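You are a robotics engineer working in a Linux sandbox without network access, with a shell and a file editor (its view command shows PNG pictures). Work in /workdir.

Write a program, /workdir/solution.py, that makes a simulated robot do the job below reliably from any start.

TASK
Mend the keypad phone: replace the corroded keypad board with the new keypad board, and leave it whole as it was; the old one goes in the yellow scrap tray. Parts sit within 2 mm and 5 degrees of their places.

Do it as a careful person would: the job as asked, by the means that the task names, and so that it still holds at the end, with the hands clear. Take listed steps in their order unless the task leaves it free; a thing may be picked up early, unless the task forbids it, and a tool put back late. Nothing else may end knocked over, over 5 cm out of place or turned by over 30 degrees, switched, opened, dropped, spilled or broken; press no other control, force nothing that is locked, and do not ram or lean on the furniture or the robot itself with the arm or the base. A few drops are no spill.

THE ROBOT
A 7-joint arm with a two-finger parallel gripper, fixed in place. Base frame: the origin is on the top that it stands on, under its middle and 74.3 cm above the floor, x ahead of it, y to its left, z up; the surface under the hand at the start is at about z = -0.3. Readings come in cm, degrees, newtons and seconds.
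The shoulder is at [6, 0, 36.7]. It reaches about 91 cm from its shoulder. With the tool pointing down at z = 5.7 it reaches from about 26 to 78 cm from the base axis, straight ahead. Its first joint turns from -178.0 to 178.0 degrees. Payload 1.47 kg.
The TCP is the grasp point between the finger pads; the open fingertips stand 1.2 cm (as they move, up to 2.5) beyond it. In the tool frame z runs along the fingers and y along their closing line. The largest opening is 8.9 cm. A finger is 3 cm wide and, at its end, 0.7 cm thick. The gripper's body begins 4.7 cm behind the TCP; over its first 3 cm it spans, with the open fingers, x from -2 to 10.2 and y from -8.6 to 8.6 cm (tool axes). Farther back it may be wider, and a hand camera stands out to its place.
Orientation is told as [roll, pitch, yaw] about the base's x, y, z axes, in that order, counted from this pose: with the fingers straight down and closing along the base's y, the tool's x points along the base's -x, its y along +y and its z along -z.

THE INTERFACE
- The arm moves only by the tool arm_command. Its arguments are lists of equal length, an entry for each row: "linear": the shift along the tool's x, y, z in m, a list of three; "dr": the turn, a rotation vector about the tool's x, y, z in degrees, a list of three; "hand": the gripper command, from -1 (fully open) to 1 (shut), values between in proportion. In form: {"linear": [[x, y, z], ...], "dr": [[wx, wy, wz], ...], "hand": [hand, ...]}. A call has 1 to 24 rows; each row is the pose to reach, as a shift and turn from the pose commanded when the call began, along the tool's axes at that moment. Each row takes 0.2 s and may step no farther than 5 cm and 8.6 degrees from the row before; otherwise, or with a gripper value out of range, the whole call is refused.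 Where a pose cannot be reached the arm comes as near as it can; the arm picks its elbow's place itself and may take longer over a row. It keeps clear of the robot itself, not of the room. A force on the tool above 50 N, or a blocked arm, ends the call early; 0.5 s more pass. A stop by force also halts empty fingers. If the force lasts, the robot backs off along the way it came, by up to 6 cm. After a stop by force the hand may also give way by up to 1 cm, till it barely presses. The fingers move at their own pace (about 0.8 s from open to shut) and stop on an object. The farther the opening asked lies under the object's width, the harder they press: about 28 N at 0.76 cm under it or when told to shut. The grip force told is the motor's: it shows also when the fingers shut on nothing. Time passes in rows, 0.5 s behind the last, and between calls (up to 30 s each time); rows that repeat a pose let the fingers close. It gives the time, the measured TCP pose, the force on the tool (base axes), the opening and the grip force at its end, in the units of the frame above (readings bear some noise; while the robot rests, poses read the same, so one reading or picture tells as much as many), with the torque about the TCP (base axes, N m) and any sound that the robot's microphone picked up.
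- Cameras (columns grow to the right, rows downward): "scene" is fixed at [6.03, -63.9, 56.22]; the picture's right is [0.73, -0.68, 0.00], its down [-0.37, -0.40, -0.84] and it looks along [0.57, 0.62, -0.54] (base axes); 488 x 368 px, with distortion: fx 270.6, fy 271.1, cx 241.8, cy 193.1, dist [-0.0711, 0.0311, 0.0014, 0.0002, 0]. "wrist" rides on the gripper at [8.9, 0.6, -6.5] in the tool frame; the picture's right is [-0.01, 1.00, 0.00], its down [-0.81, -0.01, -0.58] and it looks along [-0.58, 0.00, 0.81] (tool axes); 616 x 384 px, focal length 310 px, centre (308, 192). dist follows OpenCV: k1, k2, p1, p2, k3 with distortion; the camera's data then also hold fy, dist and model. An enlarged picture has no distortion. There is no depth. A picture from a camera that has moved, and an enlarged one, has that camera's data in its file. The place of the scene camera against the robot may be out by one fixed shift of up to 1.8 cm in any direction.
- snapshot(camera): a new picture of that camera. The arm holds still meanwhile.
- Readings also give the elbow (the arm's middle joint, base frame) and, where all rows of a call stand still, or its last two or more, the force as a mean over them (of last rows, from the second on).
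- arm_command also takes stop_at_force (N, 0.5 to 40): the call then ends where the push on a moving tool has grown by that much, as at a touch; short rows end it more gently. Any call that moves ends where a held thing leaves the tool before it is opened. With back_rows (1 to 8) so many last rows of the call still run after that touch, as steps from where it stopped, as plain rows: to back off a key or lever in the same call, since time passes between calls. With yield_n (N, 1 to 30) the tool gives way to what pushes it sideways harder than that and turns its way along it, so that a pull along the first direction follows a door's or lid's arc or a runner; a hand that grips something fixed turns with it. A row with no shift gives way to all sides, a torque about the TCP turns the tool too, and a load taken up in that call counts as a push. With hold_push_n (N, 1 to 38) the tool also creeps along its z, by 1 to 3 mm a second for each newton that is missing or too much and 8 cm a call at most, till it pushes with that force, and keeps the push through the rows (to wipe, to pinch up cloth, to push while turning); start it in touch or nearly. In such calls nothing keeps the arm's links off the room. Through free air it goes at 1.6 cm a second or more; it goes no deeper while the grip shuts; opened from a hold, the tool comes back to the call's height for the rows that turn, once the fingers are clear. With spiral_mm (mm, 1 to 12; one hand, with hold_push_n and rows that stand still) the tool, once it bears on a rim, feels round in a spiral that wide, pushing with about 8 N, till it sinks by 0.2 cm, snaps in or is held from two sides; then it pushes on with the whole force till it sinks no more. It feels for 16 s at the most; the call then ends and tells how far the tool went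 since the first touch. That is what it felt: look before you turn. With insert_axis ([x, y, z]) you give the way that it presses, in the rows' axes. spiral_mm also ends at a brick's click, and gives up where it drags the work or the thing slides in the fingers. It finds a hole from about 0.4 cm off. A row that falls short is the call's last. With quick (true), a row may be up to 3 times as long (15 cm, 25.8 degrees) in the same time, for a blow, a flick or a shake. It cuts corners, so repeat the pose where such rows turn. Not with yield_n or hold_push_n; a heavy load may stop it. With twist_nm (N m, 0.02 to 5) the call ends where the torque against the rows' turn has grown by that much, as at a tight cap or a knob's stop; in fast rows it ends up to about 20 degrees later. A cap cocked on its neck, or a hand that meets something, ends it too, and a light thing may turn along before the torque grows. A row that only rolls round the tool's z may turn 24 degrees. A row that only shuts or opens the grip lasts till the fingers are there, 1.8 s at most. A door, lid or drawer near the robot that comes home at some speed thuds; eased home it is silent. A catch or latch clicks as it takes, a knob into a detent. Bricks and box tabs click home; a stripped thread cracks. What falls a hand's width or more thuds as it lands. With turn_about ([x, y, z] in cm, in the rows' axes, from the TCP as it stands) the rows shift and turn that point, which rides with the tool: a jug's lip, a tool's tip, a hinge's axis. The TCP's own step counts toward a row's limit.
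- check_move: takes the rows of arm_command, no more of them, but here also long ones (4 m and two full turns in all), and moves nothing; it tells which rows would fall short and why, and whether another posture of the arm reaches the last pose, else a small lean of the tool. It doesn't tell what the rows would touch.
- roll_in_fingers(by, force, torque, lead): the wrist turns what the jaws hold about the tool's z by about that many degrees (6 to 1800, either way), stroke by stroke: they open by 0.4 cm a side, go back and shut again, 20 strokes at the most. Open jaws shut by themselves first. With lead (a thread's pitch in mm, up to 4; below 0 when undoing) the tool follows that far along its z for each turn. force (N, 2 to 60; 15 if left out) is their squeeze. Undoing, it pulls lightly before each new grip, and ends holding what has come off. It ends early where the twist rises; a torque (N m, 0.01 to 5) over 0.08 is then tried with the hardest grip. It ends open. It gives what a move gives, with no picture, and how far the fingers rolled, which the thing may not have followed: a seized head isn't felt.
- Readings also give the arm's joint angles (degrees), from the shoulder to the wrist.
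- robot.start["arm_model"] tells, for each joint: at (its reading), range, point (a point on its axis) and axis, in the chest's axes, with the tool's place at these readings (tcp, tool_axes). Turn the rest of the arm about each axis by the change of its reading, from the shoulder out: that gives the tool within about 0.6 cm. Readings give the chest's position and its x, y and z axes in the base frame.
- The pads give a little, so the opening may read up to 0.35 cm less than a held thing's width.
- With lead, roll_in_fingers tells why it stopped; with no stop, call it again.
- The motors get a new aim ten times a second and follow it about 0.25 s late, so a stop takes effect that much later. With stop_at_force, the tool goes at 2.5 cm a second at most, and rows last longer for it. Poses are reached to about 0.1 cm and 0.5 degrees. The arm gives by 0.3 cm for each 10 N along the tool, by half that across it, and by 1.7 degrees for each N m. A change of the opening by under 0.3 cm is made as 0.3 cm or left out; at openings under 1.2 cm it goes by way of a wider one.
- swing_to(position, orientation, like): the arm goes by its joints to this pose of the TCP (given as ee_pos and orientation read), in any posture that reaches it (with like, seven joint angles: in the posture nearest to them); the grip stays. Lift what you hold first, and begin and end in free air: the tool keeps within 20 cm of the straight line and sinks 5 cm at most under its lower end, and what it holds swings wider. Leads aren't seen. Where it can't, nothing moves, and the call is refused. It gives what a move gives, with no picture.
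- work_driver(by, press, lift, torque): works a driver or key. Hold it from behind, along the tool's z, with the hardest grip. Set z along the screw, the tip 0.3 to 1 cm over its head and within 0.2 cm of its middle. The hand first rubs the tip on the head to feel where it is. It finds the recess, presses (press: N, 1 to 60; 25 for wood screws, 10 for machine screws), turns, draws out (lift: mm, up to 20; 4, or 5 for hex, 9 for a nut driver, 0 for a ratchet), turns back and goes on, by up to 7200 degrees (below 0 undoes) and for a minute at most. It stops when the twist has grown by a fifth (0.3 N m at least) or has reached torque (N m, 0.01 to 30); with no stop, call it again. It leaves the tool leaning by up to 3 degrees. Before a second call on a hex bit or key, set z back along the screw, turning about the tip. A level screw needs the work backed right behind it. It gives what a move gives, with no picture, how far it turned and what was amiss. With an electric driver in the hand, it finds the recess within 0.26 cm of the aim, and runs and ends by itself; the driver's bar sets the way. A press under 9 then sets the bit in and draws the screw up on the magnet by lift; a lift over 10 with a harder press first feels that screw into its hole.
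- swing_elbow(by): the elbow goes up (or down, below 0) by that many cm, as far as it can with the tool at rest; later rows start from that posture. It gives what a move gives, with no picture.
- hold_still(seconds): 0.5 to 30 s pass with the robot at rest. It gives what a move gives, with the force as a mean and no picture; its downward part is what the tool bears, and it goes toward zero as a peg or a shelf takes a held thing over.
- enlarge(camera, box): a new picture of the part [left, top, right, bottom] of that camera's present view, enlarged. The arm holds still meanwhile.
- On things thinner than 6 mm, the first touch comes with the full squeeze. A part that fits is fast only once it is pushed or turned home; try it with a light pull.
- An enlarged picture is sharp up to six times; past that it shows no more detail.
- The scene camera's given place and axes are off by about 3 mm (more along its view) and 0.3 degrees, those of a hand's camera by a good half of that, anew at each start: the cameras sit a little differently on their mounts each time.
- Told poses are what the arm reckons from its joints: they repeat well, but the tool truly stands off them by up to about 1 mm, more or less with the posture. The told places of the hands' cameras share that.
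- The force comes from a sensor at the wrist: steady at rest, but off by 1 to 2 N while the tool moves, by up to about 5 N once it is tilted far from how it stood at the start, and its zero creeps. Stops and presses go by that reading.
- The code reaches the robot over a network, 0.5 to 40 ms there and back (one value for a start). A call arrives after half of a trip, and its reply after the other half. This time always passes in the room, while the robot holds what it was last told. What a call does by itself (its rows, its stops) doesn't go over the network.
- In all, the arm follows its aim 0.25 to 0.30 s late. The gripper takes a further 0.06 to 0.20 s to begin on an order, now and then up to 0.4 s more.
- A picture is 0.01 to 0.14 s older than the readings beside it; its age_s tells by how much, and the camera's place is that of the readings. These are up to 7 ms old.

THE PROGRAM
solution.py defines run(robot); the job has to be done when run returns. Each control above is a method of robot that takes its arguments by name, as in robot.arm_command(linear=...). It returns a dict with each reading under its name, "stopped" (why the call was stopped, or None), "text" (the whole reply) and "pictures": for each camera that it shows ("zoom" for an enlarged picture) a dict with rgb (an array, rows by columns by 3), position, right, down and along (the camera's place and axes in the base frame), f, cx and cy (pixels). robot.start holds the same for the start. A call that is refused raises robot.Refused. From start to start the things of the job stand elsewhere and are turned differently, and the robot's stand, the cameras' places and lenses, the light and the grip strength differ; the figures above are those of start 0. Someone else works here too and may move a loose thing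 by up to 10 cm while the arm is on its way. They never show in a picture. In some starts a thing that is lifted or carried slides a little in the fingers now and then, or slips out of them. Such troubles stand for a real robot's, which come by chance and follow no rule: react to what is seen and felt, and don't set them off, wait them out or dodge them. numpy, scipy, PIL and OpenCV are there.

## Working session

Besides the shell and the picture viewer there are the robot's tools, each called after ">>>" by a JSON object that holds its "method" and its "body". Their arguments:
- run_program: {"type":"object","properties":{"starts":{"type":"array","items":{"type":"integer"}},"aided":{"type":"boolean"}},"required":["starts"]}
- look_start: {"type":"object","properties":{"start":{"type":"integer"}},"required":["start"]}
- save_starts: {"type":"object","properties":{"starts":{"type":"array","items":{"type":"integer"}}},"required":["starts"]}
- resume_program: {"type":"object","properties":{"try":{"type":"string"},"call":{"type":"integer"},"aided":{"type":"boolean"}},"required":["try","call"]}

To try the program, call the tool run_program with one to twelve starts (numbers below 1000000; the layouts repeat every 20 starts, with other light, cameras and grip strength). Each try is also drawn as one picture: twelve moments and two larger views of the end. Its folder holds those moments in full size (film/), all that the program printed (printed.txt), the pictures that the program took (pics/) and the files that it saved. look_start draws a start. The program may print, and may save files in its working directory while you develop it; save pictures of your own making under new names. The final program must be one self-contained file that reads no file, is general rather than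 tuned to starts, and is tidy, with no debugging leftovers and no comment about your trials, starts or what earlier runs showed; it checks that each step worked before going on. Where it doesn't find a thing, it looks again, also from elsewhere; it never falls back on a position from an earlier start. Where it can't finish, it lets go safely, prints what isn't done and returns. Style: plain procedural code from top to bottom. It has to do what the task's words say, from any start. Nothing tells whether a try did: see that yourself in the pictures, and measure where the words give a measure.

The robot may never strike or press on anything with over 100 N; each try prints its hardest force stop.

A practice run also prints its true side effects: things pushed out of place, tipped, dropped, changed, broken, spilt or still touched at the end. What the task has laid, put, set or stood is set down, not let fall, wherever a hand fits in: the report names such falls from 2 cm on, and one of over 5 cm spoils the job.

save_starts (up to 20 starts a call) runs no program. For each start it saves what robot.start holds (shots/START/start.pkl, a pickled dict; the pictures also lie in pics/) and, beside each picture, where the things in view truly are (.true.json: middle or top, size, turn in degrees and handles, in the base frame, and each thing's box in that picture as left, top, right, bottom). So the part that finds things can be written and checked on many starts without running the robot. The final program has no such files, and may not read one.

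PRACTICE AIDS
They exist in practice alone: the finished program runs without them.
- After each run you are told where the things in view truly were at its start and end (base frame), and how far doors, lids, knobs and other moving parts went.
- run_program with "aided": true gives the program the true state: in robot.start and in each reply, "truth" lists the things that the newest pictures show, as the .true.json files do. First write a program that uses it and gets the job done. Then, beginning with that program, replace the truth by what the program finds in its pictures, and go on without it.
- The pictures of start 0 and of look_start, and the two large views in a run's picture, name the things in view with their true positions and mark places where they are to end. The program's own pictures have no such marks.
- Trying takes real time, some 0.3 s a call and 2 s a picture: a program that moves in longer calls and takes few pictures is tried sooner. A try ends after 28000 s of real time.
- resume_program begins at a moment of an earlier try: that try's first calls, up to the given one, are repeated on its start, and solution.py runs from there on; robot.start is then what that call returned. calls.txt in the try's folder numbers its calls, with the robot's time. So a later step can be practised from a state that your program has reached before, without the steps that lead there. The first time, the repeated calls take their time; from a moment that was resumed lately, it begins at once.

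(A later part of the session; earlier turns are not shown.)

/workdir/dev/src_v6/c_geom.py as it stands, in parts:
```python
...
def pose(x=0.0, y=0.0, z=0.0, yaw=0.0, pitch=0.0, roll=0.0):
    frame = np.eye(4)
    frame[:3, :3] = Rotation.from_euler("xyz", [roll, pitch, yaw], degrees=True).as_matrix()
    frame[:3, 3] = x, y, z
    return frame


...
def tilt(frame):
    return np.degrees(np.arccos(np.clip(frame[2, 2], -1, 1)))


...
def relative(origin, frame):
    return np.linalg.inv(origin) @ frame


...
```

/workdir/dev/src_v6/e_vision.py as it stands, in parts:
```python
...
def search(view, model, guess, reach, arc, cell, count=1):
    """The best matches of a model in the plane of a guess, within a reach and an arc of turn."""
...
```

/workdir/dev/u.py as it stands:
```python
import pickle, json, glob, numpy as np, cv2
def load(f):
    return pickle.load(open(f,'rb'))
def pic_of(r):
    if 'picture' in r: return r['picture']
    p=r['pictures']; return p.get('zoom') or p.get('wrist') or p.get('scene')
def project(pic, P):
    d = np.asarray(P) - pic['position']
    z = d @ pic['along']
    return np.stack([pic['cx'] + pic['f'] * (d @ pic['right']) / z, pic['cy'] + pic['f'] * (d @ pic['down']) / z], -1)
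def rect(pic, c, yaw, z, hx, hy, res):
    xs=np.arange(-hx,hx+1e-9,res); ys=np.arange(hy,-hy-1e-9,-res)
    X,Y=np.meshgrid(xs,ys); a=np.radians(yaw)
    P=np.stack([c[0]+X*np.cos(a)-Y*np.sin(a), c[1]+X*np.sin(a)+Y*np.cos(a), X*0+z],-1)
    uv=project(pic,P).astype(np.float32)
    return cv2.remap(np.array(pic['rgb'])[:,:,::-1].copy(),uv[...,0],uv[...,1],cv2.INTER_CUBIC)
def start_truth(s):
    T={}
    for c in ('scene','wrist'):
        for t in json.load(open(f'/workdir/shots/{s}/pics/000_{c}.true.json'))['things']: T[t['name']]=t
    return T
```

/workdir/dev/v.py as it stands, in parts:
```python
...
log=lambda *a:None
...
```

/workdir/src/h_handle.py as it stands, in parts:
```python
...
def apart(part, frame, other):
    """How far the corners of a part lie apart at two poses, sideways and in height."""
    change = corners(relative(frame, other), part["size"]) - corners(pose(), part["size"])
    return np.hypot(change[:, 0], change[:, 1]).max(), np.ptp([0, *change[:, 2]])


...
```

```bash
cd /workdir && cat src/f_motion.py && sed -n 1,200p src/e_vision.py
```

```text
# ---------------------------------------------------------------- moving the arm

def hand_pose(reading):
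    return pose(*reading["ee_pos"], *reading["orientation"][::-1])


def connect(robot):
    """All that is known of the arm: its commanded pose and opening, readings and camera."""
    hand = hand_pose(robot.start)
    arm = {"robot": robot, "aim": hand, "gap": robot.start["finger_gap"], "reading": robot.start,
           "load": None, "mount": relative(hand, camera_pose(robot.start["pictures"]["wrist"]))}
    arm["lens"] = look(arm)
    return arm


def bearing(frame):
    return np.degrees(np.arctan2(frame[1, 3], frame[0, 3] - SHOULDER_X))


def wrist_angle(hand):
    """About where the last joint stands for this pose of the hand."""
    return wrap(bearing(hand) - angles(hand)[0] - 180.0)


def rows_for(arm, path):
    steps = np.array([offset(arm["aim"], frame) for frame in path])
    return {"linear": (steps[:, :3] @ TOOL_AXES / 100).tolist(),
            "dr": np.degrees(steps[:, 3:] @ TOOL_AXES).tolist(),
            "hand": [float(np.clip(1 - 2 * arm["gap"] / FULL_GAP, -1, 1))] * len(path)}


def in_reach(arm, path):
    return "fall short" not in arm["robot"].check_move(**rows_for(arm, path))["text"]


def follow(arm, path, **options):
    """Run through a list of poses; tells whether the last one was reached without a stop."""
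    for first in range(0, len(path), 24):
        part = path[first:first + 24]
        reading = arm["reading"] = arm["robot"].arm_command(**rows_for(arm, part), **options)
        if "out of reach" in reading["text"]:
            brief(arm, 'REACH') #D
            arm["aim"] = hand_pose(reading)
            return False
        if reading["stopped"]:
            if 'asked' not in reading['text']: brief(arm, 'STOPPED') #D
            here = hand_pose(reading)
            near = min([arm["aim"]] + part, key=lambda frame: np.abs(frame - here).sum())
            arm["aim"] = pose(*(here - near)[:3, 3]) @ near
            return False
        arm["aim"] = part[-1]
    return True


def glide(arm, target, step=3.0, **options):
    """Move in a line, easing in and out, and turn the way that the wrist's range allows."""
    start, end = (np.r_[frame[:3, 3], angles(frame)] for frame in (arm["aim"], target))
    change = end - start
    change[3] = (bearing(target) - wrist_angle(target)
                 - bearing(arm["aim"]) + wrist_angle(arm["aim"]))
    rows = max(np.linalg.norm(change[:3]) / step, np.linalg.norm(change[3:]) / 7.0)
    shares = (1 - np.cos(np.linspace(0, np.pi, int(np.pi / 2 * rows) + 2)[1:])) / 2
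    return follow(arm, [pose(*(start + share * change)) for share in shares], **options)


def swing(arm, target):
    """Go by the joints, into the posture with the elbow up; in a line where that is refused."""
    try:
        arm["reading"] = arm["robot"].swing_to(
            position=target[:3, 3].tolist(), orientation=angles(target)[::-1].tolist(),
            like=[bearing(target), 0, 0, 110, 0, 60, wrist_angle(target)])
        arm["aim"] = target
    except arm["robot"].Refused:
        log('SWING REFUSED') #D
        glide(arm, target)


def set_gap(arm, gap):
    arm["gap"] = gap
    aim = arm["aim"]
    for _ in range(3):
        if follow(arm, [aim] * 4):
            break


def rest(arm):
    arm["reading"] = arm["robot"].hold_still(seconds=0.5)


def settle(arm, target, across=0.03, height=0.05, lean=0.4, tries=30):
    """Hop on the spot until the hand, which lands a little differently each time, is in place."""
    unloaded = np.array(arm["reading"]["ft_force"])
    glide(arm, target, step=0.6)
    limits = np.r_[across, across, height, np.radians([lean, 0.5, 0.3])]
    for attempt in range(tries):
        miss = offset(hand_pose(arm["reading"]), target)
        touching = np.linalg.norm(arm["reading"]["ft_force"] - unloaded) > 2.5
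        if touching or np.all(np.abs(miss) < limits * (1 + (attempt / tries) ** 2)):
            break
        better = target @ nudge(miss * [0.4, 0.4, 0.4, 0.25, 0.25, 0.25])
        follow(arm, [raised(better, 0.2), better, better])
        arm["aim"] = target


def touch(arm, depth, force=2.0):
    """Sink by up to this depth; tells whether the tool met something."""
    count = int(depth / 0.1) + 1
    path = [raised(arm["aim"], -depth * (row + 1) / count) for row in range(count)]
    return not follow(arm, path, stop_at_force=force)


def look(arm, points=None):
    """A view from the hand camera at rest, enlarged on these points if any are given."""
    rest(arm)
    hand = hand_pose(arm["reading"])
    if points is None:
        picture = arm["robot"].snapshot(camera="wrist")["pictures"]["wrist"]
    else:
        lens = arm["lens"]
        size = np.array(lens["free"].shape[::-1])
        pixels = project(lens, apply(lens["hand"] @ np.linalg.inv(hand), points))
        half = size / 2 * np.clip(((np.ptp(pixels, axis=0) + 20) / size).max(), 1 / 6, 0.9)
        middle = np.clip((pixels.min(0) + pixels.max(0)) / 2, half, size - half)
        box = np.r_[middle - half, middle + half].round().astype(int).tolist()
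        picture = arm["robot"].enlarge(camera="wrist", box=box)["pictures"]["zoom"]
    return make_view(picture, hand, arm["reading"]["finger_gap"], arm["mount"])

# ---------------------------------------------------------------- matching models to pictures

def project(view, points):
    local = apply(np.linalg.inv(view["camera"]), points)
    return view["centre"] + view["f"] * local[..., :2] / np.maximum(local[..., 2:], 0.5)


def camera_pose(picture):
    frame = pose(*picture["position"])
    axes = np.c_[picture["right"], picture["down"], picture["along"]]
    frame[:3, :3] = Rotation.from_matrix(axes).as_matrix()
    return frame


def make_view(picture, hand, gap, mount):
    """A picture with its camera's pose and a mask of what the fingers leave free."""
    rgb = np.asarray(picture["rgb"], np.float32)
    view = {"rgb": rgb, "smooth": cv2.GaussianBlur(rgb, (0, 0), 0.8),
            "camera": hand @ mount, "hand": hand, "f": picture["f"],
            "centre": np.array([picture["cx"], picture["cy"]]) - 0.5,
            "free": np.ones(rgb.shape[:2], np.float32)}
    tip = -tip_length(gap)
    for side in (-1, 1):
        for thick, low in ((0.8, tip - 0.05), (1.5, tip + 1.4), (4.0, tip + 3.0)):
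            block = [(x, side * (gap / 2 + y), z) for x in (-1.7, 1.7)
                     for y in (-0.04, thick) for z in (low, 4.0)]
            hull = cv2.convexHull(project(view, apply(hand, block)).astype(np.int32))
            cv2.fillConvexPoly(view["free"], hull, 0.0)
    view["free"][[0, 1, -2, -1], :] = view["free"][:, [0, 1, -2, -1]] = 0
    return view


def sample(image, pixels):
    pixels = pixels.astype(np.float32)
    return cv2.remap(image, pixels[..., 0], pixels[..., 1], cv2.INTER_LINEAR)


def plan_view(view, frame, half, cell):
    """The picture laid into a pose's x-y plane, rows along y, and where it is valid."""
    ticks = np.arange(-int(half / cell), int(half / cell) + 1) * cell
    x, y = np.meshgrid(ticks, ticks)
    pixels = project(view, apply(frame, np.stack([x, y, 0 * x], -1)))
    per_cell = cell * view["f"] / np.linalg.norm(view["camera"][:3, 3] - frame[:3, 3])
    image = cv2.GaussianBlur(view["rgb"], (0, 0), max(0.5, 0.35 * per_cell))
    return sample(image, pixels), sample(view["free"], pixels) > 0.99


def seen_edges(model, frame, view):
    """A model's edge points as this view shows them, and which of them are in sight."""
    eye = apply(np.linalg.inv(frame), view["camera"][:3, 3])
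    points = model[:, :3].copy()
    towards = eye - points
    facing = (towards[:, :2] * model[:, 3:5]).sum(1) / np.abs(towards[:, 2])
    points[:, 2] -= np.where(facing > 0, model[:, 6], 0.0)
    return points, facing * np.sign(model[:, 7]) < np.abs(model[:, 7])


def search(view, model, guess, reach, arc, cell, count=1):
    """The best matches of a model in the plane of a guess, within a reach and an arc of turn."""
    top = np.median(model[:, 2])
    radius = np.hypot(model[:, 0], model[:, 1]).max() + 0.5
    rim = int(radius / cell) + 1
    plane = guess @ pose(z=top)
    image, valid = plan_view(view, plane, (rim + int(reach / cell) + 1.5) * cell, cell)
    image = cv2.GaussianBlur(image, (0, 0), 0.8)
    valid = cv2.erode(valid.astype(np.uint8), np.ones((5, 5), np.uint8)).astype(np.float32)
    gx, gy = (cv2.Sobel(image, cv2.CV_32F, a, 1 - a) / 8 for a in (1, 0))
    bx, by = (cv2.Sobel(image.max(2), cv2.CV_32F, a, 1 - a) / 8 for a in (1, 0))
    xx, yy, xy = (gx * gx).mean(2), (gy * gy).mean(2), (gx * gy).mean(2)
    signed = valid / np.sqrt(bx * bx + by * by + FAINT_EDGE ** 2)
    either = valid / (xx + yy + FAINT_EDGE ** 2)
    field = np.dstack([bx * signed, by * signed, (xx - yy) * either, 2 * xy * either])
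    eye = apply(np.linalg.inv(plane), view["camera"][:3, 3])
    steps = int(np.ceil(arc / min(6.0, np.degrees(1.5 * cell / radius))))
    found = []
    for yaw in np.linspace(-arc, arc, 2 * steps + 1):
        turn = pose(yaw=yaw)
        points, shown = seen_edges(model, guess @ turn, view)
        points = apply(turn, points[shown] - [0, 0, top])
        flat = eye[:2] + (points[:, :2] - eye[:2]) * eye[2] / (eye[2] - points[:, 2:])
        col, row = np.clip(np.round(flat / cell).astype(int) + rim, 0, 2 * rim).T
        nx, ny = (model[shown, 3:5] @ turn[:2, :2].T).T
        sign = model[shown, 5]
        marks = np.c_[-sign * nx, -sign * ny, (sign == 0) * (nx * nx - ny * ny),
                      (sign == 0) * 2 * nx * ny, np.ones(len(sign))]
        stamp = np.zeros((2 * rim + 1, 2 * rim + 1, 5), np.float32)
        np.add.at(stamp, (row, col), marks)
        in_sight = cv2.matchTemplate(valid, stamp[..., 4].copy(), cv2.TM_CCORR)
        score = cv2.matchTemplate(field, stamp[..., :4].copy(), cv2.TM_CCORR)
        score /= np.maximum(in_sight, 0.6 * len(sign))
        for _ in range(count):
            _, best, _, (u, v) = cv2.minMaxLoc(score)
            middle = (len(score) - 1) / 2
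            found.append((best, guess @ pose((u - middle) * cell, (v - middle) * cell, 0, yaw)))
            cv2.circle(score, (u, v), 5, -1.0, -1)
    matches = []
    for best, frame in sorted(found, key=lambda match: -match[0]):
        offsets = (offset(other, frame) for _, other in matches)
        if all(np.hypot(*step[:2]) + abs(step[5]) * radius > 6 * cell for step in offsets):
            matches.append((best, frame))
            if len(matches) == count:
                break
    return matches


def edge_errors(view, model, frame, window):
    """Look across each model edge, by up to a window, for the edge in the picture.

    Gives the model points in sight, how far off each is (cm, across the line of sight), how
    that changes as the point moves (base axes), and how clear its edge is (0 to 1).
    """
    points, shown = seen_edges(model, frame, view)
    world = apply(frame, points)
    pixels = project(view, world)
    shown &= sample(view["free"], pixels[None])[0] > 0.99
    if not shown.any():
        return np.zeros((0, 3)), np.zeros(0), np.zeros((0, 3)), np.zeros(0)
    model, points, world, pixels = model[shown], points[shown], world[shown], pixels[shown]
    slopes = np.stack([project(view, world + 1e-3 * axis) - pixels for axis in np.eye(3)], 2) * 1e3
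    outward = np.einsum("nij,nj->ni", slopes, model[:, 3:5] @ frame[:3, :2].T)
    along = np.einsum("nij,nj->ni", slopes, (model[:, [4, 3]] * [-1, 1]) @ frame[:3, :2].T)
    along /= np.linalg.norm(along, axis=1, keepdims=True)
    across = along[:, ::-1] * [1, -1]
    across *= np.sign((across * outward).sum(1, keepdims=True))
    per_cm = view["f"] / np.linalg.norm(world.mean(0) - view["camera"][:3, 3])
    half = max(2.0, window * per_cm)
    ticks = np.arange(-int(2 * half) - 3, int(2 * half) + 4) / 2
    lines = pixels[:, None] + ticks[:, None] * across[:, None]
    profile = np.mean([sample(view["smooth"], lines + shift * along[:, None])
                       for shift in np.linspace(-0.03, 0.03, 3) * per_cm], 0)
    change = profile[:, :-2] - profile[:, 2:]
    darker = profile[:, :-2].max(2) - profile[:, 2:].max(2)
    strength = np.sqrt((change ** 2).mean(2)) * (darker * model[:, 5:6] >= 0)
    before, middle, after = strength[:, :-2], strength[:, 1:-1], strength[:, 2:]
    ticks = ticks[2:-2]
    peaks = (middle > before) & (middle >= after) & (sample(view["free"], lines)[:, 2:-2] > 0.99)
    best = np.argmax(peaks * np.sqrt(middle) * np.exp(-0.7 * (ticks / half) ** 2), 1)
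    at = np.arange(len(best)), best
    bend = np.minimum(before[at] - 2 * middle[at] + after[at], -1e-6)
    error = ticks[best] + np.clip(0.25 * (before[at] - after[at]) / bend, -0.25, 0.25)
    clear = peaks[at] * np.clip(middle[at] / FAINT_EDGE - 0.4, 0, 1)
    return points, error / per_cm, np.einsum("ni,nij->nj", across, slopes) / per_cm, clear


def pose_slopes(points, slopes, frame):
    local = slopes @ frame[:3, :3]
    return np.c_[local, np.cross(points, local)]


def robust_step(slopes, errors, clear, window, drift, spread):
    """Least squares that discounts stray edges and holds on to a prior."""
    step = np.zeros(len(spread))
    for width in np.array([1.0, 0.6, 0.4, 0.3]) * window:
        weight = clear / (1 + ((errors - slopes @ step) / width) ** 2) ** 2 / window ** 2
        normal = slopes.T @ (slopes * weight[:, None]) + np.diag(spread ** -2.0)
        step = np.linalg.solve(normal, slopes.T @ (weight * errors) - drift / spread ** 2)
    return step


def fit(views, model, start, spread, window=0.15):
    """Refine a pose on one or more views; the score is the share of edges that are found."""
    spread = np.r_[spread[:3], np.radians(spread[3:])]
    frame = start
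    for width in np.geomspace(window, TIGHT, 6):
        parts = [edge_errors(view, model, frame, width) for view in views]
        points, errors, slopes, clear = map(np.concatenate, zip(*parts))
        slopes = pose_slopes(points, slopes, frame)
        step = robust_step(slopes, errors, clear, width, offset(start, frame), spread)
        frame = frame @ nudge(step)
    due = sum(seen_edges(model, frame, view)[1].sum() for view in views)
    hits = clear * np.exp(-((errors - slopes @ step) / (0.6 * TIGHT)) ** 2)
    return frame, hits.sum() / max(len(hits), 0.4 * due)


def calibrate(views, model, frame, scale, mount):
    """Solve for a thing's pose and size together with the camera's pose on the hand."""
    spread = np.array([5, 5, 5, 0.003, 0.003, 1, 0.2, 0.3, 0.3, 0.3, 0.006, 0.006, 0.006])
    correction = np.eye(4)
    own = [view["found"] for view in views]
    for width in np.geomspace(0.2, TIGHT, 8):
        rows = []
        for view, first in zip(views, own):
            view["camera"] = view["hand"] @ mount @ correction
            seen = frame if first is None else first
            points, errors, slopes, clear = edge_errors(view, scaled(model, scale), seen, width)
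            world = apply(frame, points)
            errors = errors + ((apply(seen, points) - world) * slopes).sum(1)
            in_camera = apply(np.linalg.inv(view["camera"]), world)
            growth = (slopes * (world - frame[:3, 3])).sum(1) / scale
            rows.append((np.c_[pose_slopes(points, slopes, frame), growth,
                               -pose_slopes(in_camera, slopes, view["camera"])], errors, clear))
        drift = np.r_[offset(level(frame), frame), scale - 1, offset(np.eye(4), correction)]
        width = width if own[0] is None else 0.6
        step = robust_step(*map(np.concatenate, zip(*rows)), width, drift, spread)
        frame, scale = frame @ nudge(step), scale + step[6]
        correction = correction @ nudge(step[7:])
        own = [None] * len(views)
    return frame, scale, mount @ correction
```

```bash
cd /workdir && cat > dev/t39.py <<'E'
exec(open('/workdir/dev/v.py').read())
import glob,re
d=dict(size=np.array((4.2,3.4,.35)))
def parse(l):
    m=re.search(r'measure display 1 \[(.*?)\] (\S+) free \[(.*?)\] (\S+)',l)
    pl=pose(*[float(x) for x in m[1].split()]); fr=pose(*[float(x) for x in m[3].split()]); a,b=float(m[2]),float(m[4])
    differs=max(apart(d,pl,fr))>.1 or tilt(relative(pl,fr))>4.5
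    return ((fr,b) if differs and b>a+.06 else (pl,a)),(pl,a),(fr,b)
rows=[];seen=set()
for f in sorted(glob.glob('/workdir/runs/*/log.txt')):
    L=open(f).read().split('\n')
    for i,l in enumerate(L):
        if '] grip ' in l and i+2<len(L) and 'measure display 1' in L[i+1] and 'measure display 1' in L[i+2]:
            key=(f.split('_')[-1],L[i+1].split(']',1)[1],L[i+2].split(']',1)[1])
            if key in seen: continue
            seen.add(key)
            try: first=parse(L[i+1])
            except Exception: continue
            j=i+2;out=[]
            while 'measure display 1' in L[j]:
                c,pl,fr=parse(L[j]); out.append((*apart(d,pose(),c[0]),c[1]/first[0][1])); j+=1
            up='CAME UP' in L[j]
            bite=float(re.findall(r'\[(.*?)\]',l)[2].split(',')[1])>15
            rows.append((f.split('/')[-2],i,bite,first[0][1],first[2][1],out,up,L[j+1][-90:] if up else ''))
print(len(rows))
for r in rows:
    m=np.max(np.array(r[5])[:,0]); 
    if m>.08 or r[6] or np.min(np.array(r[5])[:,2])<.87: print(r[0],r[1],'bite' if r[2] else 'mat ',r[3],r[4],np.round(r[5],2).tolist(),r[6],r[7])
print(np.percentile([r[3] for r in rows],[0,5,25,50]))
n=0
for f in sorted(glob.glob('/workdir/runs/*/log.txt')):
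    L=open(f).read().split('\n')
    for i,l in enumerate(L):
        if '] grip ' in l and i+2<len(L) and 'measure display 1' in L[i+1] and 'measure display 1' not in L[i+2] and 'below' not in L[i+2]:
            print('skipped',f.split('/')[-2],L[i+1][:150])
E
python dev/t39.py
```

```text
286
049_start16 79 mat  0.79 0.92 [[0.06, 0.0, 1.03], [0.08, 0.28, 1.15]] True [293|72]    TRUE new keypad board [72.5, -22.7, 0.8] [10.0, 3.9, 0.5] -40.0 0 [0.6, 1.0]
050_start203 73 bite 0.82 0.92 [[0.07, 0.11, 1.12], [0.09, 0.11, 1.11]] False 
050_start209 94 bite 0.96 0.96 [[0.06, 0.0, 0.84], [0.07, 0.0, 0.89]] False 
050_start210 54 mat  0.91 0.92 [[0.03, 0.15, 1.02], [0.09, 0.31, 1.01]] True [196|52]    TRUE new keypad board [32.6, 2.7, 0.7] [9.7, 3.7, 0.4] -127.0 0 [0.5, 0.9]
051_start214 70 mat  0.66 0.89 [[0.11, 0.17, 1.38], [0.07, 0.0, 1.08]] False 
051_start217 62 mat  0.88 0.91 [[0.03, 0.13, 1.05], [0.03, 0.0, 0.86]] False 
052_start301 650 bite 0.9 0.9 [[0.04, 0.3, 1.01]] True [1782|281]    TRUE new keypad board [52.5, 20.1, 2.6] [10.8, 4.1, 0.5] -128.0 4 [2.2, 3.0]
054_start305 108 mat  0.92 0.94 [[0.02, 0.17, 1.02]] True [331|68]    TRUE new keypad board [36.7, 3.0, 1.2] [9.6, 3.7, 0.4] -132.0 0 [1.0, 1.5]
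054_start317 45 mat  0.89 0.91 [[0.04, 0.29, 1.01]] True [139|36]    TRUE new keypad board [38.5, -0.3, 0.5] [10.4, 4.0, 0.5] -133.0 0 [0.2, 0.7]
055_start312 43 mat  0.91 0.92 [[0.03, 0.19, 1.0]] True [141|34]    TRUE new keypad board [42.3, -1.8, 1.4] [9.8, 3.8, 0.4] -137.0 0 [1.1, 1.6]
056_start304 61 mat  0.87 0.92 [[0.05, 0.14, 1.06], [0.11, 0.34, 1.03]] True [204|46]    TRUE new keypad board [68.7, 28.7, 0.9] [9.9, 3.8, 0.4] -1.0 0 [0.7, 1.2]
057_start305 72 bite 0.9 0.94 [[0.04, 0.36, 1.02]] True [231|49]    TRUE new keypad board [36.7, 3.0, 1.2] [9.6, 3.7, 0.4] -132.0 0 [1.0, 1.5]
057_start305 88 bite 0.9 0.9 [[0.03, 0.13, 1.03], [0.04, 0.19, 1.03]] True [292|56]    TRUE new keypad board [36.7, 3.0, 1.2] [9.6, 3.7, 0.4] -132.0 0 [1.0, 1.5]
057_start312 43 mat  0.82 0.89 [[0.06, 0.15, 1.11], [0.1, 0.32, 1.1]] True [161|35]    TRUE new keypad board [42.3, -1.8, 1.4] [9.8, 3.8, 0.4] -137.0 0 [1.1, 1.6]
[0.63 0.76 0.84 0.87]
skipped 042_start4 [243|46]   measure display 1 [-0.007 -0.006 -0.     0.643] 0.38 free [-0.057 -0.005  0.002  0.585  1.44  -0.384] 0.39 bow 0.0
skipped 042_start8 [211|41]   measure display 1 [ 0.471 -0.211 -0.     6.305] 0.04 free [ 0.578 -0.057 -0.005  3.851  0.106  0.086] 0.06 bow 0.0
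skipped 048_start4 [220|45]   measure display 1 [ 0.431  0.055 -0.    -1.164] 0.45 free [ 0.661  0.033  0.1   -0.808 -3.956  0.806] 0.51 bow 0.0
skipped 048_start4 [275|51]   measure display 1 [ 0.222  0.057  0.    -0.893] 0.27 free [ 0.223  0.057  0.001 -0.89  -0.019  0.003] 0.27 bow 0.0
skipped 048_start4 [339|57]   measure display 1 [-0.038 -0.034  0.     0.869] 0.45 free [-0.065 -0.027  0.032  0.57   1.609 -0.176] 0.48 bow 0.0
skipped 048_start4 [391|66]   measure display 1 [ 0.32  -0.1   -0.    -0.065] 0.33 free [ 0.32  -0.101 -0.009 -0.053  0.099 -0.099] 0.33 bow 0.0
skipped 049_start4 [222|45]   measure display 1 [ 0.425  0.26  -0.    -1.023] 0.31 free [ 0.419  0.254 -0.114 -0.691 -2.449  0.088] 0.34 bow 0.0
skipped 049_start4 [274|51]   measure display 1 [ 0.468  0.339 -0.    -4.62 ] 0.25 free [ 0.366  0.337 -0.216 -3.871 -0.483 -0.587] 0.27 bow 0.0
skipped 049_start8 [212|44]   measure display 1 [ 0.465 -0.335  0.     0.03 ] 0.17 free [ 0.466 -0.646  0.003 -0.089 -0.022  0.033] 0.17 bow 0.0
skipped 049_start8 [275|50]   measure display 1 [0.404 0.326 0.    5.958] 0.06 free [ 0.405  0.326 -0.     6.147  0.001  0.062] 0.07 bow 0.0
skipped 050_start200 [249|52]   measure display 1 [ 0.385 -0.114 -0.     0.18 ] 0.43 free [ 0.384 -0.117 -0.008  0.208  0.249  0.312] 0.44 bow 0.0
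skipped 050_start200 [2141|392]   measure display 1 [-0.045 -0.05  -0.    -0.06 ] 0.83 free [-0.024 -0.056 -0.051 -0.04  -0.199 -0.113] 0.94 bow 0.0
skipped 051_start220 [744|138]   measure display 1 [ 0.313  0.073 -0.    -1.916] 0.43 free [-0.029 -0.03  -0.059 -0.376  0.039 -0.178] 0.42 bow 0.0
skipped 052_start300 [232|44]   measure display 1 [ 0.301 -0.097 -0.    -0.021] 0.43 free [ 0.3   -0.048  0.219  0.033 -1.624 -0.338] 0.44 bow 0.0
skipped 052_start315 [195|44]   measure display 1 [ 0.353 -0.244 -0.    -0.383] 0.35 free [ 0.354 -0.266  0.027 -0.416 -0.331  0.448] 0.35 bow 0.0
```

```bash
cd /workdir && cat >> dev/t39.py <<'E'
print()
T=[]
for r in rows:
    if r[2]: continue
    L=open(f'/workdir/runs/{r[0]}/log.txt').read().split('\n'); l=L[r[1]]
    m=re.search(r'grip (\S+) (\S+) .* gap (\S+) grip (\S+)',l)
    if not m or m[2].startswith('['): continue
    miss=[x for x in L[r[1]-2:r[1]] if 'miss' in x]
    T.append((float(m[4]),float(m[1]),float(m[2]),float(m[3]),r[6],round(np.array(r[5])[:,1].max(),2),r[0],re.findall(r'\[(.*?)\]',miss[0])[1] if miss else ''))
for t in sorted(T): print(*t)
E
python dev/t39.py | sed -n '/^$/,$p' | cut -c1-130; sed -n '195,290p' runs/059_start414/calls.txt | cut -c1-220
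```

```text
0.0 0.046 0.019 3.23 False 0.0 050_start200 -0.    -0.     0.009 -0.069  0.2    0.1  
0.0 0.075 0.002 3.58 False 0.0 048_start16  0.014 -0.005  0.006  0.042  0.    -0.011
0.0 0.076 0.026 2.96 False 0.0 054_start305 -0.001 -0.016  0.006 -0.12  -0.1   -0.   
0.0 0.078 -0.015 3.04 False 0.0 056_start304  0.003  0.014 -0.015  0.058 -0.1   -0.1  
0.0 0.078 0.017 3.04 False 0.0 056_start304 -0.016  0.008  0.017  0.087  0.2    0.1  
0.1 0.018 -0.003 3.25 False 0.0 049_start0  0.023  0.011  0.007  0.086 -0.1   -0.2  
0.1 0.038 -0.011 3.08 False 0.0 056_start304 -0.008 -0.021 -0.011  0.002  0.1   -0.   
0.1 0.039 0.018 3.08 False 0.0 057_start304  0.001  0.012  0.018 -0.255  0.1    0.   
0.1 0.046 -0.014 3.23 False 0.0 050_start200 -0.021  0.001 -0.014 -0.08   0.2    0.1  
0.1 0.046 0.008 3.23 False 0.0 050_start200  0.023  0.021  0.018 -0.008  0.2   -0.2  
0.1 0.046 0.027 3.23 False 0.0 050_start200  0.008 -0.025  0.017 -0.255 -0.2    0.1  
0.1 0.078 0.025 3.04 False 0.0 056_start304 -0.004  0.012  0.015 -0.315 -0.097 -0.049
0.1 0.08 0.013 3.15 False 0.0 051_start215 -0.003 -0.012  0.013  0.085 -0.    -0.1  
0.1 0.082 0.004 3.71 False 0.0 042_start0  0.028  0.01   0.011 -0.224  0.     0.06 
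0.2 0.034 -0.011 3.23 False 0.0 055_start317 -0.026  0.027 -0.011 -0.04   0.2   -0.2  
0.2 0.039 0.013 3.04 True 0.32 057_start312 -0.001  0.016 -0.017 -0.053  0.1    0.   
0.2 0.04 -0.01 3.08 False 0.0 052_start304  0.02   0.007 -0.02   0.173 -0.1   -0.1  
0.2 0.046 0.0 3.23 False 0.0 050_start200  0.002  0.009  0.    -0.     0.     0.1  
0.2 0.046 0.018 3.23 False 0.0 050_start200 -0.013  0.001  0.018 -0.037 -0.2    0.1  
0.2 0.072 0.003 2.96 False 0.0 056_start305 -0.008 -0.001  0.003  0.159  0.2    0.2  
0.2 0.086 0.076 3.19 False 0.0 050_start200 -0.016 -0.02  -0.014  0.104 -0.1   -0.   
0.3 0.018 0.027 3.25 False 0.0 049_start0  0.003 -0.008 -0.013 -0.025 -0.     0.   
0.3 0.021 0.022 3.41 False 0.0 053_start311 -0.024  0.023  0.022  0.031  0.2    0.2  
0.3 0.038 0.009 3.08 False 0.0 056_start304  0.018  0.002 -0.     0.189 -0.111 -0.147
0.3 0.039 0.01 3.0 False 0.0 052_start305 -0.015  0.008  0.01  -0.147  0.1    0.1  
0.3 0.045 0.009 3.31 False 0.0 050_start208  0.022  0.021 -0.001  0.06  -0.1   -0.1  
0.3 0.046 -0.009 3.23 False 0.0 050_start200  0.01  -0.005 -0.009 -0.139  0.    -0.   
0.3 0.046 -0.005 3.23 False 0.0 050_start200  0.005 -0.005 -0.015 -0.268  0.     0.2  
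0.3 0.046 0.023 3.23 False 0.0 050_start200  0.003  0.009 -0.007  0.16  -0.039 -0.051
0.3 0.06 0.019 2.97 False 0.0 053_start325  0.021 -0.019  0.019 -0.105  0.3   -0.1  
0.4 0.009 0.004 3.14 False 0.0 049_start16 -0.001  0.017 -0.006 -0.082 -0.1   -0.2  
0.4 0.013 0.02 3.25 False 0.0 042_start0 -0.001 -0.019  0.01   0.028 -0.1   -0.2  
0.4 0.02 -0.005 3.41 False 0.0 057_start311  0.021  0.019 -0.015 -0.122 -0.    -0.   
0.4 0.03 0.012 3.4 False 0.0 050_start211 -0.032  0.027  0.002  0.231  0.2    0.   
0.4 0.035 0.009 3.23 False 0.0 053_start317 -0.006 -0.014  0.009 -0.094  0.1    0.1  
0.4 0.036 0.004 3.0 False 0.0 054_start305  0.001  0.019  0.004 -0.078 -0.     0.1  
0.4 0.042 0.038 3.37 False 0.0 053_start318  0.018 -0.037  0.008  0.07   0.     0.2  
0.4 0.044 0.021 3.08 False 0.0 048_start4  0.016  0.003 -0.009 -0.121  0.2   -0.1  
0.4 0.046 -0.002 3.23 False 0.0 050_start200 -0.002 -0.004 -0.002  0.061  0.    -0.1  
0.4 0.046 0.016 3.23 False 0.0 050_start200  0.014 -0.008  0.006  0.098  0.3   -0.1  
0.4 0.046 0.024 3.23 False 0.0 050_start200  0.003 -0.019  0.004 -0.076  0.    -0.1  
0.5 0.018 0.006 3.45 False 0.0 049_start2 -0.007 -0.022 -0.004  0.074 -0.1   -0.1  
0.5 0.025 0.035 3.45 False 0.0 042_start2  0.01  -0.016  0.005  0.048 -0.    -0.1  
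0.5 0.032 0.022 3.0 False 0.0 056_start305 -0.028  0.012  0.022  0.033  0.3    0.2  
0.5 0.035 0.04 3.08 False 0.0 050_start204  0.002  0.017  0.02   0.268  0.1   -0.   
0.5 0.039 0.006 3.08 False 0.0 049_start4  0.015  0.006 -0.004 -0.303  0.    -0.   
0.5 0.041 -0.009 3.0 False 0.0 053_start310  0.012  0.014 -0.019 -0.158 -0.    -0.   
0.6 0.032 -0.001 3.0 False 0.0 055_start305 -0.017 -0.014 -0.001 -0.098  0.1   -0.1  
0.6 0.041 0.018 3.04 False 0.0 055_start312  0.011 -0.     0.008  0.179 -0.1   -0.1  
0.6 0.046 -0.016 3.23 False 0.0 050_start200  0.     0.025 -0.016  0.013 -0.1   -0.1  
0.6 0.046 -0.01 3.23 False 0.0 050_start200  0.003  0.014 -0.02  -0.045  0.1    0.2  
0.6 0.046 -0.001 3.23 False 0.0 050_start200  0.004 -0.015 -0.001  0.226 -0.1    0.1  
0.6 0.046 0.016 3.23 False 0.0 050_start200 -0.009  0.007 -0.004 -0.204 -0.1   -0.1  
0.6 0.046 0.028 3.23 False 0.0 050_start200  0.001 -0.009  0.008 -0.081 -0.1   -0.   
0.7 0.032 0.026 3.0 False 0.0 057_start305  0.026  0.017  0.016 -0.034 -0.2   -0.   
0.7 0.035 0.021 3.01 False 0.0 050_start210 -0.016 -0.021 -0.009  0.169 -0.    -0.   
0.7 0.04 -0.006 3.08 False 0.0 055_start304 -0.019  0.018 -0.006  0.115  0.1   -0.2  
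0.7 0.041 0.001 3.18 False 0.0 052_start315 -0.006 -0.013  0.001  0.159 -0.1    0.1  
0.7 0.041 0.028 3.04 False 0.0 056_start312  0.015 -0.014  0.018  0.19   0.1    0.1  
0.7 0.046 0.01 3.23 False 0.0 050_start200 -0.007  0.011  0.    -0.145  0.    -0.   
0.7 0.046 0.025 3.23 False 0.0 050_start200 -0.001 -0.003  0.015  0.006  0.     0.1  
0.7 0.078 0.032 3.19 False 0.0 054_start317 -0.022 -0.023 -0.018 -0.128  0.2   -0.2  
0.8 0.018 -0.007 3.41 False 0.0 054_start311  0.009  0.006 -0.007  0.014 -0.    -0.   
0.8 0.02 0.021 3.41 False 0.0 056_start311 -0.017 -0.016  0.011  0.069  0.1    0.   
0.8 0.021 -0.005 3.41 False 0.0 055_start311 -0.014 -0.006 -0.015 -0.026  0.2   -0.   
0.8 0.031 -0.003 3.08 False 0.0 053_start304  0.012  0.009 -0.013 -0.005 -0.1   -0.   
0.8 0.036 -0.013 3.08 False 0.0 042_start4  0.014  0.006 -0.013  0.214 -0.    -0.1  
0.8 0.036 0.038 3.0 False 0.0 054_start305  0.023  0.006  0.018  0.009 -0.     0.   
0.8 0.036 0.06 3.0 False 0.0 054_start305 -0.024 -0.019  0.     0.035 -0.     0.   
0.8 0.041 0.008 3.04 True 0.19 055_start312 -0.01   0.006  0.008 -0.029 -0.    -0.1  
0.8 0.042 0.003 3.04 False 0.0 053_start312  0.01  -0.018 -0.007  0.226 -0.    -0.1  
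0.8 0.044 0.02 3.44 False 0.0 052_start319 -0.     0.019  0.    -0.173 -0.1   -0.   
0.8 0.046 0.007 3.23 False 0.0 050_start200 -0.001  0.018  0.007 -0.016 -0.06  -0.022
0.8 0.075 0.031 3.36 False 0.0 052_start307  0.023  0.016  0.001 -0.061  0.3    0.1  
0.9 0.014 0.047 3.33 False 0.0 050_start209 -0.001  0.022  0.007  0.054  0.     0.1  
0.9 0.018 -0.022 3.25 False 0.0 048_start0 -0.013 -0.025  0.018  0.035 -0.    -0.1  
0.9 0.019 0.02 3.45 False 0.0 052_start302 -0.02   0.005  0.01  -0.219 -0.1   -0.1  
0.9 0.025 0.004 3.33 False 0.0 049_start9  0.024 -0.005 -0.016  0.118  0.3    0.   
0.9 0.036 -0.073 3.0 False 0.0 054_start305 -0.013  0.002  0.017 -0.164 -0.1    0.   
0.9 0.046 0.012 3.23 False 0.0 050_start200  0.023 -0.005  0.002 -0.125  0.    -0.1  
0.9 0.046 0.025 3.23 False 0.0 050_start200  0.024  0.01  -0.005 -0.027  0.1   -0.1  
0.9 0.051 0.041 3.37 False 0.0 050_start207 -0.003  0.004  0.011  0.092  0.    -0.1  
0.9 0.056 -0.003 3.43 False 0.0 050_start202  0.024 -0.022 -0.003  0.241 -0.2   -0.1  
0.9 0.076 0.021 3.2 False 0.0 052_start300 -0.014  0.012 -0.019 -0.108 -0.1   -0.2  
0.9 0.086 0.016 3.19 False 0.0 050_start200  0.002 -0.006  0.016 -0.075  0.     0.   
1.0 0.038 0.055 3.08 False 0.0 056_start304  0.     0.013  0.005  0.083 -0.1    0.   
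1.0 0.04 0.022 3.35 False 0.0 057_start301  0.024  0.021  0.012 -0.07  -0.1   -0.1  
1.0 0.043 0.051 3.35 False 0.0 052_start301 -0.006 -0.006  0.021  0.001  0.     0.   
1.0 0.046 0.037 3.23 False 0.0 050_start200 -0.007  0.016  0.017  0.171  0.     0.1  
1.0 0.046 0.041 3.23 False 0.0 050_start200 -0.02  -0.015  0.021 -0.097  0.    -0.1  
1.1 0.002 0.101 3.37 False 0.17 051_start214 -0.001 -0.     0.001  0.083  0.2    0.1  
1.1 0.025 0.014 3.36 False 0.0 053_start314 -0.007 -0.022 -0.006 -0.032  0.1    0.1  
1.1 0.03 0.028 3.28 False 0.0 051_start213  0.003 -0.016  0.018  0.04   0.1    0.   
1.1 0.033 0.03 3.04 False 0.0 051_start212 -0.006 -0.006 -0.01  -0.127  0.    -0.   
1.1 0.035 0.026 3.12 False 0.0 050_start203 -0.     0.023 -0.014  0.025 -0.1    0.1  
1.1 0.036 0.046 3.0 True 0.17 054_start305 -0.014 -0.007  0.006  0.134 -0.1   -0.   
1.1 0.036 0.066 3.0 False 0.0 054_start305 -0.001 -0.025  0.016  0.012 -0.    -0.1  
1.1 0.039 0.043 3.04 False 0.0 057_start312 -0.006 -0.007 -0.017 -0.156  0.1    0.1  
1.1 0.045 0.02 3.04 False 0.0 054_start312 -0.024 -0.012  0.01  -0.111  0.1    0.   
1.1 0.06 0.046 3.11 False 0.0 052_start316 -0.012  0.013 -0.014 -0.138 -0.2    0.2  
1.2 0.009 0.032 3.14 False 0.0 042_start16 -0.022 -0.005  0.012 -0.194 -0.1    0.1  
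1.2 0.009 0.062 3.14 True 0.28 049_start16  0.008 -0.02  -0.018 -0.022 -0.1   -0.2  
1.2 0.025 0.006 3.13 False 0.0 050_start206 -0.018 -0.007 -0.014  0.093 -0.1   -0.   
1.2 0.028 -0.016 3.13 False 0.0 049_start6 -0.003 -0.023 -0.016 -0.024 -0.    -0.   
1.2 0.029 -0.031 3.36 False 0.0 042_start1  0.016  0.005 -0.011  0.038 -0.    -0.   
1.2 0.036 0.022 3.35 False 0.0 053_start301 -0.023  0.016  0.012  0.026  0.1    0.2  
1.2 0.046 0.007 2.99 False 0.0 050_start205 -0.007 -0.027 -0.023 -0.161 -0.     0.1  
1.2 0.046 0.027 3.23 False 0.0 050_start200  0.011 -0.004  0.007 -0.255  0.1   -0.   
1.2 0.046 0.051 3.35 False 0.0 056_start301  0.001 -0.01   0.011  0.157  0.2   -0.1  
1.2 0.05 0.034 3.35 False 0.0 050_start201  0.008  0.    -0.006 -0.221 -0.1    0.1  
1.2 0.052 0.017 3.12 False 0.0 052_start303 -0.005  0.023 -0.013 -0.071 -0.     0.1  
1.2 0.065 0.031 3.31 False 0.0 054_start314 -0.025 -0.     0.031 -0.018  0.2    0.3  
1.3 0.012 0.077 3.45 False 0.0 048_start2  0.005  0.023  0.007 -0.019  0.1   -0.   
1.3 0.02 0.03 3.13 False 0.0 042_start6 -0.015  0.015  0.     0.032 -0.1    0.1  
1.3 0.039 0.008 3.04 False 0.0 057_start312  0.014 -0.009  0.008 -0.028  0.1    0.1  
1.3 0.053 0.039 3.29 False 0.0 054_start308  0.02   0.007  0.019  0.112 -0.    -0.1  
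1.3 0.056 0.045 3.36 False 0.0 051_start218 -0.021  0.002 -0.005 -0.072 -0.    -0.   
1.4 0.033 0.032 3.04 False 0.0 051_start212 -0.003  0.024 -0.018 -0.013  0.2    0.   
1.4 0.037 0.035 3.08 False 0.0 054_start304  0.018  0.015  0.005 -0.095  0.3   -0.2  
1.4 0.057 0.017 3.28 False 0.0 042_start8 -0.007  0.01   0.007  0.063 -0.    -0.   
1.5 0.009 0.048 3.33 False 0.0 053_start309 -0.021  0.011  0.008 -0.037 -0.3    0.1  
1.5 0.025 0.017 3.28 False 0.0 053_start313 -0.011 -0.02   0.007 -0.113  0.1    0.   
1.5 0.03 -0.005 3.28 False 0.0 051_start213  0.005  0.004 -0.015  0.002 -0.002  0.059
1.5 0.032 0.013 3.12 False 0.0 052_start306 -0.024 -0.002 -0.007  0.019  0.1   -0.   
1.5 0.038 0.006 3.08 True 0.34 056_start304 -0.021  0.021 -0.005  0.272  0.059  0.076
1.5 0.057 0.011 3.29 False 0.0 052_start308 -0.024 -0.007 -0.009  0.131 -0.    -0.2  
1.6 0.021 0.011 3.33 False 0.0 042_start9  0.033 -0.002  0.001 -0.07   0.1    0.1  
1.6 0.029 0.033 3.23 False 0.0 051_start220 -0.004 -0.019  0.023 -0.101 -0.1   -0.   
1.6 0.055 0.015 3.29 False 0.0 053_start308 -0.022 -0.012  0.005 -0.065 -0.    -0.2  
1.7 0.037 0.007 3.12 False 0.0 051_start216  0.001 -0.015 -0.013 -0.094  0.1   -0.   
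1.7 0.048 0.033 3.35 False 0.0 054_start301  0.017  0.007  0.013  0.239  0.2   -0.1  
1.8 0.005 0.006 3.14 False 0.0 048_start16 -0.008  0.004 -0.004  0.096  0.2    0.2  
1.8 0.186 0.043 3.09 False 0.0 050_start200 -0.    -0.02  -0.017 -0.033  0.1    0.   
1.9 0.02 0.053 3.32 False 0.0 049_start8  0.007  0.028  0.003  0.126 -0.2    0.1  
1.9 0.03 0.023 3.0 False 0.0 053_start325  0.     0.021  0.023  0.209  0.    -0.   
1.9 0.07 0.051 3.2 False 0.13 051_start217  0.023 -0.001  0.001  0.232  0.    -0.   
2.0 0.033 0.008 3.04 False 0.15 051_start212 -0.014 -0.03   0.008  0.282 -0.    -0.   
2.0 0.035 0.026 3.01 True 0.31 050_start210 -0.013  0.024  0.006 -0.044  0.1    0.1  
2.0 0.074 0.008 3.32 False 0.11 055_start301 -0.026  0.014 -0.002 -0.261  0.1    0.   
2.2 0.021 0.024 3.05 False 0.0 049_start12 -0.003  0.014 -0.006  0.022  0.1   -0.1  
2.3 0.009 0.07 3.14 False 0.0 049_start16  0.015  0.012 -0.     0.008 -0.2   -0.   
3.3 0.142 0.093 3.23 False 0.0 051_start214 -0.011  0.006  0.002  0.006  0.075 -0.228
6.7 0.078 0.046 3.19 True 0.29 054_start317 -0.014  0.025 -0.014 -0.001  0.2    0.2  
195 296.9 s enlarge
196 298.1 s arm_command
197 299.2 s hold_still
198 299.2 s enlarge
199 300.6 s arm_command
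200 301.6 s hold_still
201 301.6 s enlarge
202 303.3 s arm_command
203 304.7 s arm_command
204 306.4 s arm_command
205 308.4 s arm_command
206 310.5 s arm_command
207 312.3 s arm_command
208 314.2 s arm_command
209 316.2 s arm_command
210 317.8 s arm_command
211 319.7 s arm_command
212 321.7 s arm_command
213 323.2 s arm_command
214 325.2 s arm_command
215 327.1 s arm_command
216 328.7 s arm_command
217 330.7 s arm_command
218 332.8 s arm_command
219 334.4 s arm_command
220 336.5 s arm_command
221 338.5 s arm_command
222 340.2 s arm_command
223 342.4 s arm_command
224 344.4 s arm_command
225 345.9 s arm_command
226 347.9 s arm_command
227 349.8 s arm_command
228 351.4 s arm_command
229 352.9 s arm_command
230 353.9 s arm_command
231 356.4 s arm_command
232 357.2 s arm_command
233 358.4 s arm_command
234 359.5 s arm_command
235 360.7 s arm_command
236 361.8 s arm_command
237 363.6 s arm_command
238 364.6 s hold_still
239 364.7 s enlarge
240 366.7 s arm_command
241 367.7 s hold_still
242 367.8 s enlarge
243 369.8 s arm_command
244 370.8 s hold_still
245 370.8 s enlarge
246 372.4 s arm_command
247 373.5 s hold_still
248 373.5 s enlarge
249 381.2 s arm_command
250 382.4 s arm_command
251 383.3 s arm_command
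252 384.4 s hold_still
253 384.4 s enlarge
254 387.8 s arm_command
255 389.0 s arm_command
256 390.4 s arm_command
257 391.4 s hold_still
258 393.0 s arm_command
259 394.7 s arm_command
260 395.9 s arm_command
261 396.9 s hold_still
262 397.0 s enlarge
263 398.1 s arm_command
264 399.2 s hold_still
265 399.2 s enlarge
266 400.6 s arm_command
267 401.6 s hold_still
268 401.6 s enlarge
269 404.8 s arm_command
270 406.8 s arm_command
271 407.8 s hold_still
272 407.8 s snapshot
273 408.9 s hold_still
274 408.9 s enlarge
275 411.7 s hold_still
276 411.7 s enlarge
277 412.8 s hold_still
278 412.8 s enlarge
279 413.8 s hold_still
280 413.9 s enlarge
281 415.2 s arm_command
282 416.3 s hold_still
283 416.3 s enlarge
284 417.4 s hold_still
285 417.4 s enlarge
286 418.4 s hold_still
287 418.5 s enlarge
288 422.0 s arm_command
289 423.1 s hold_still
290 423.1 s enlarge
```

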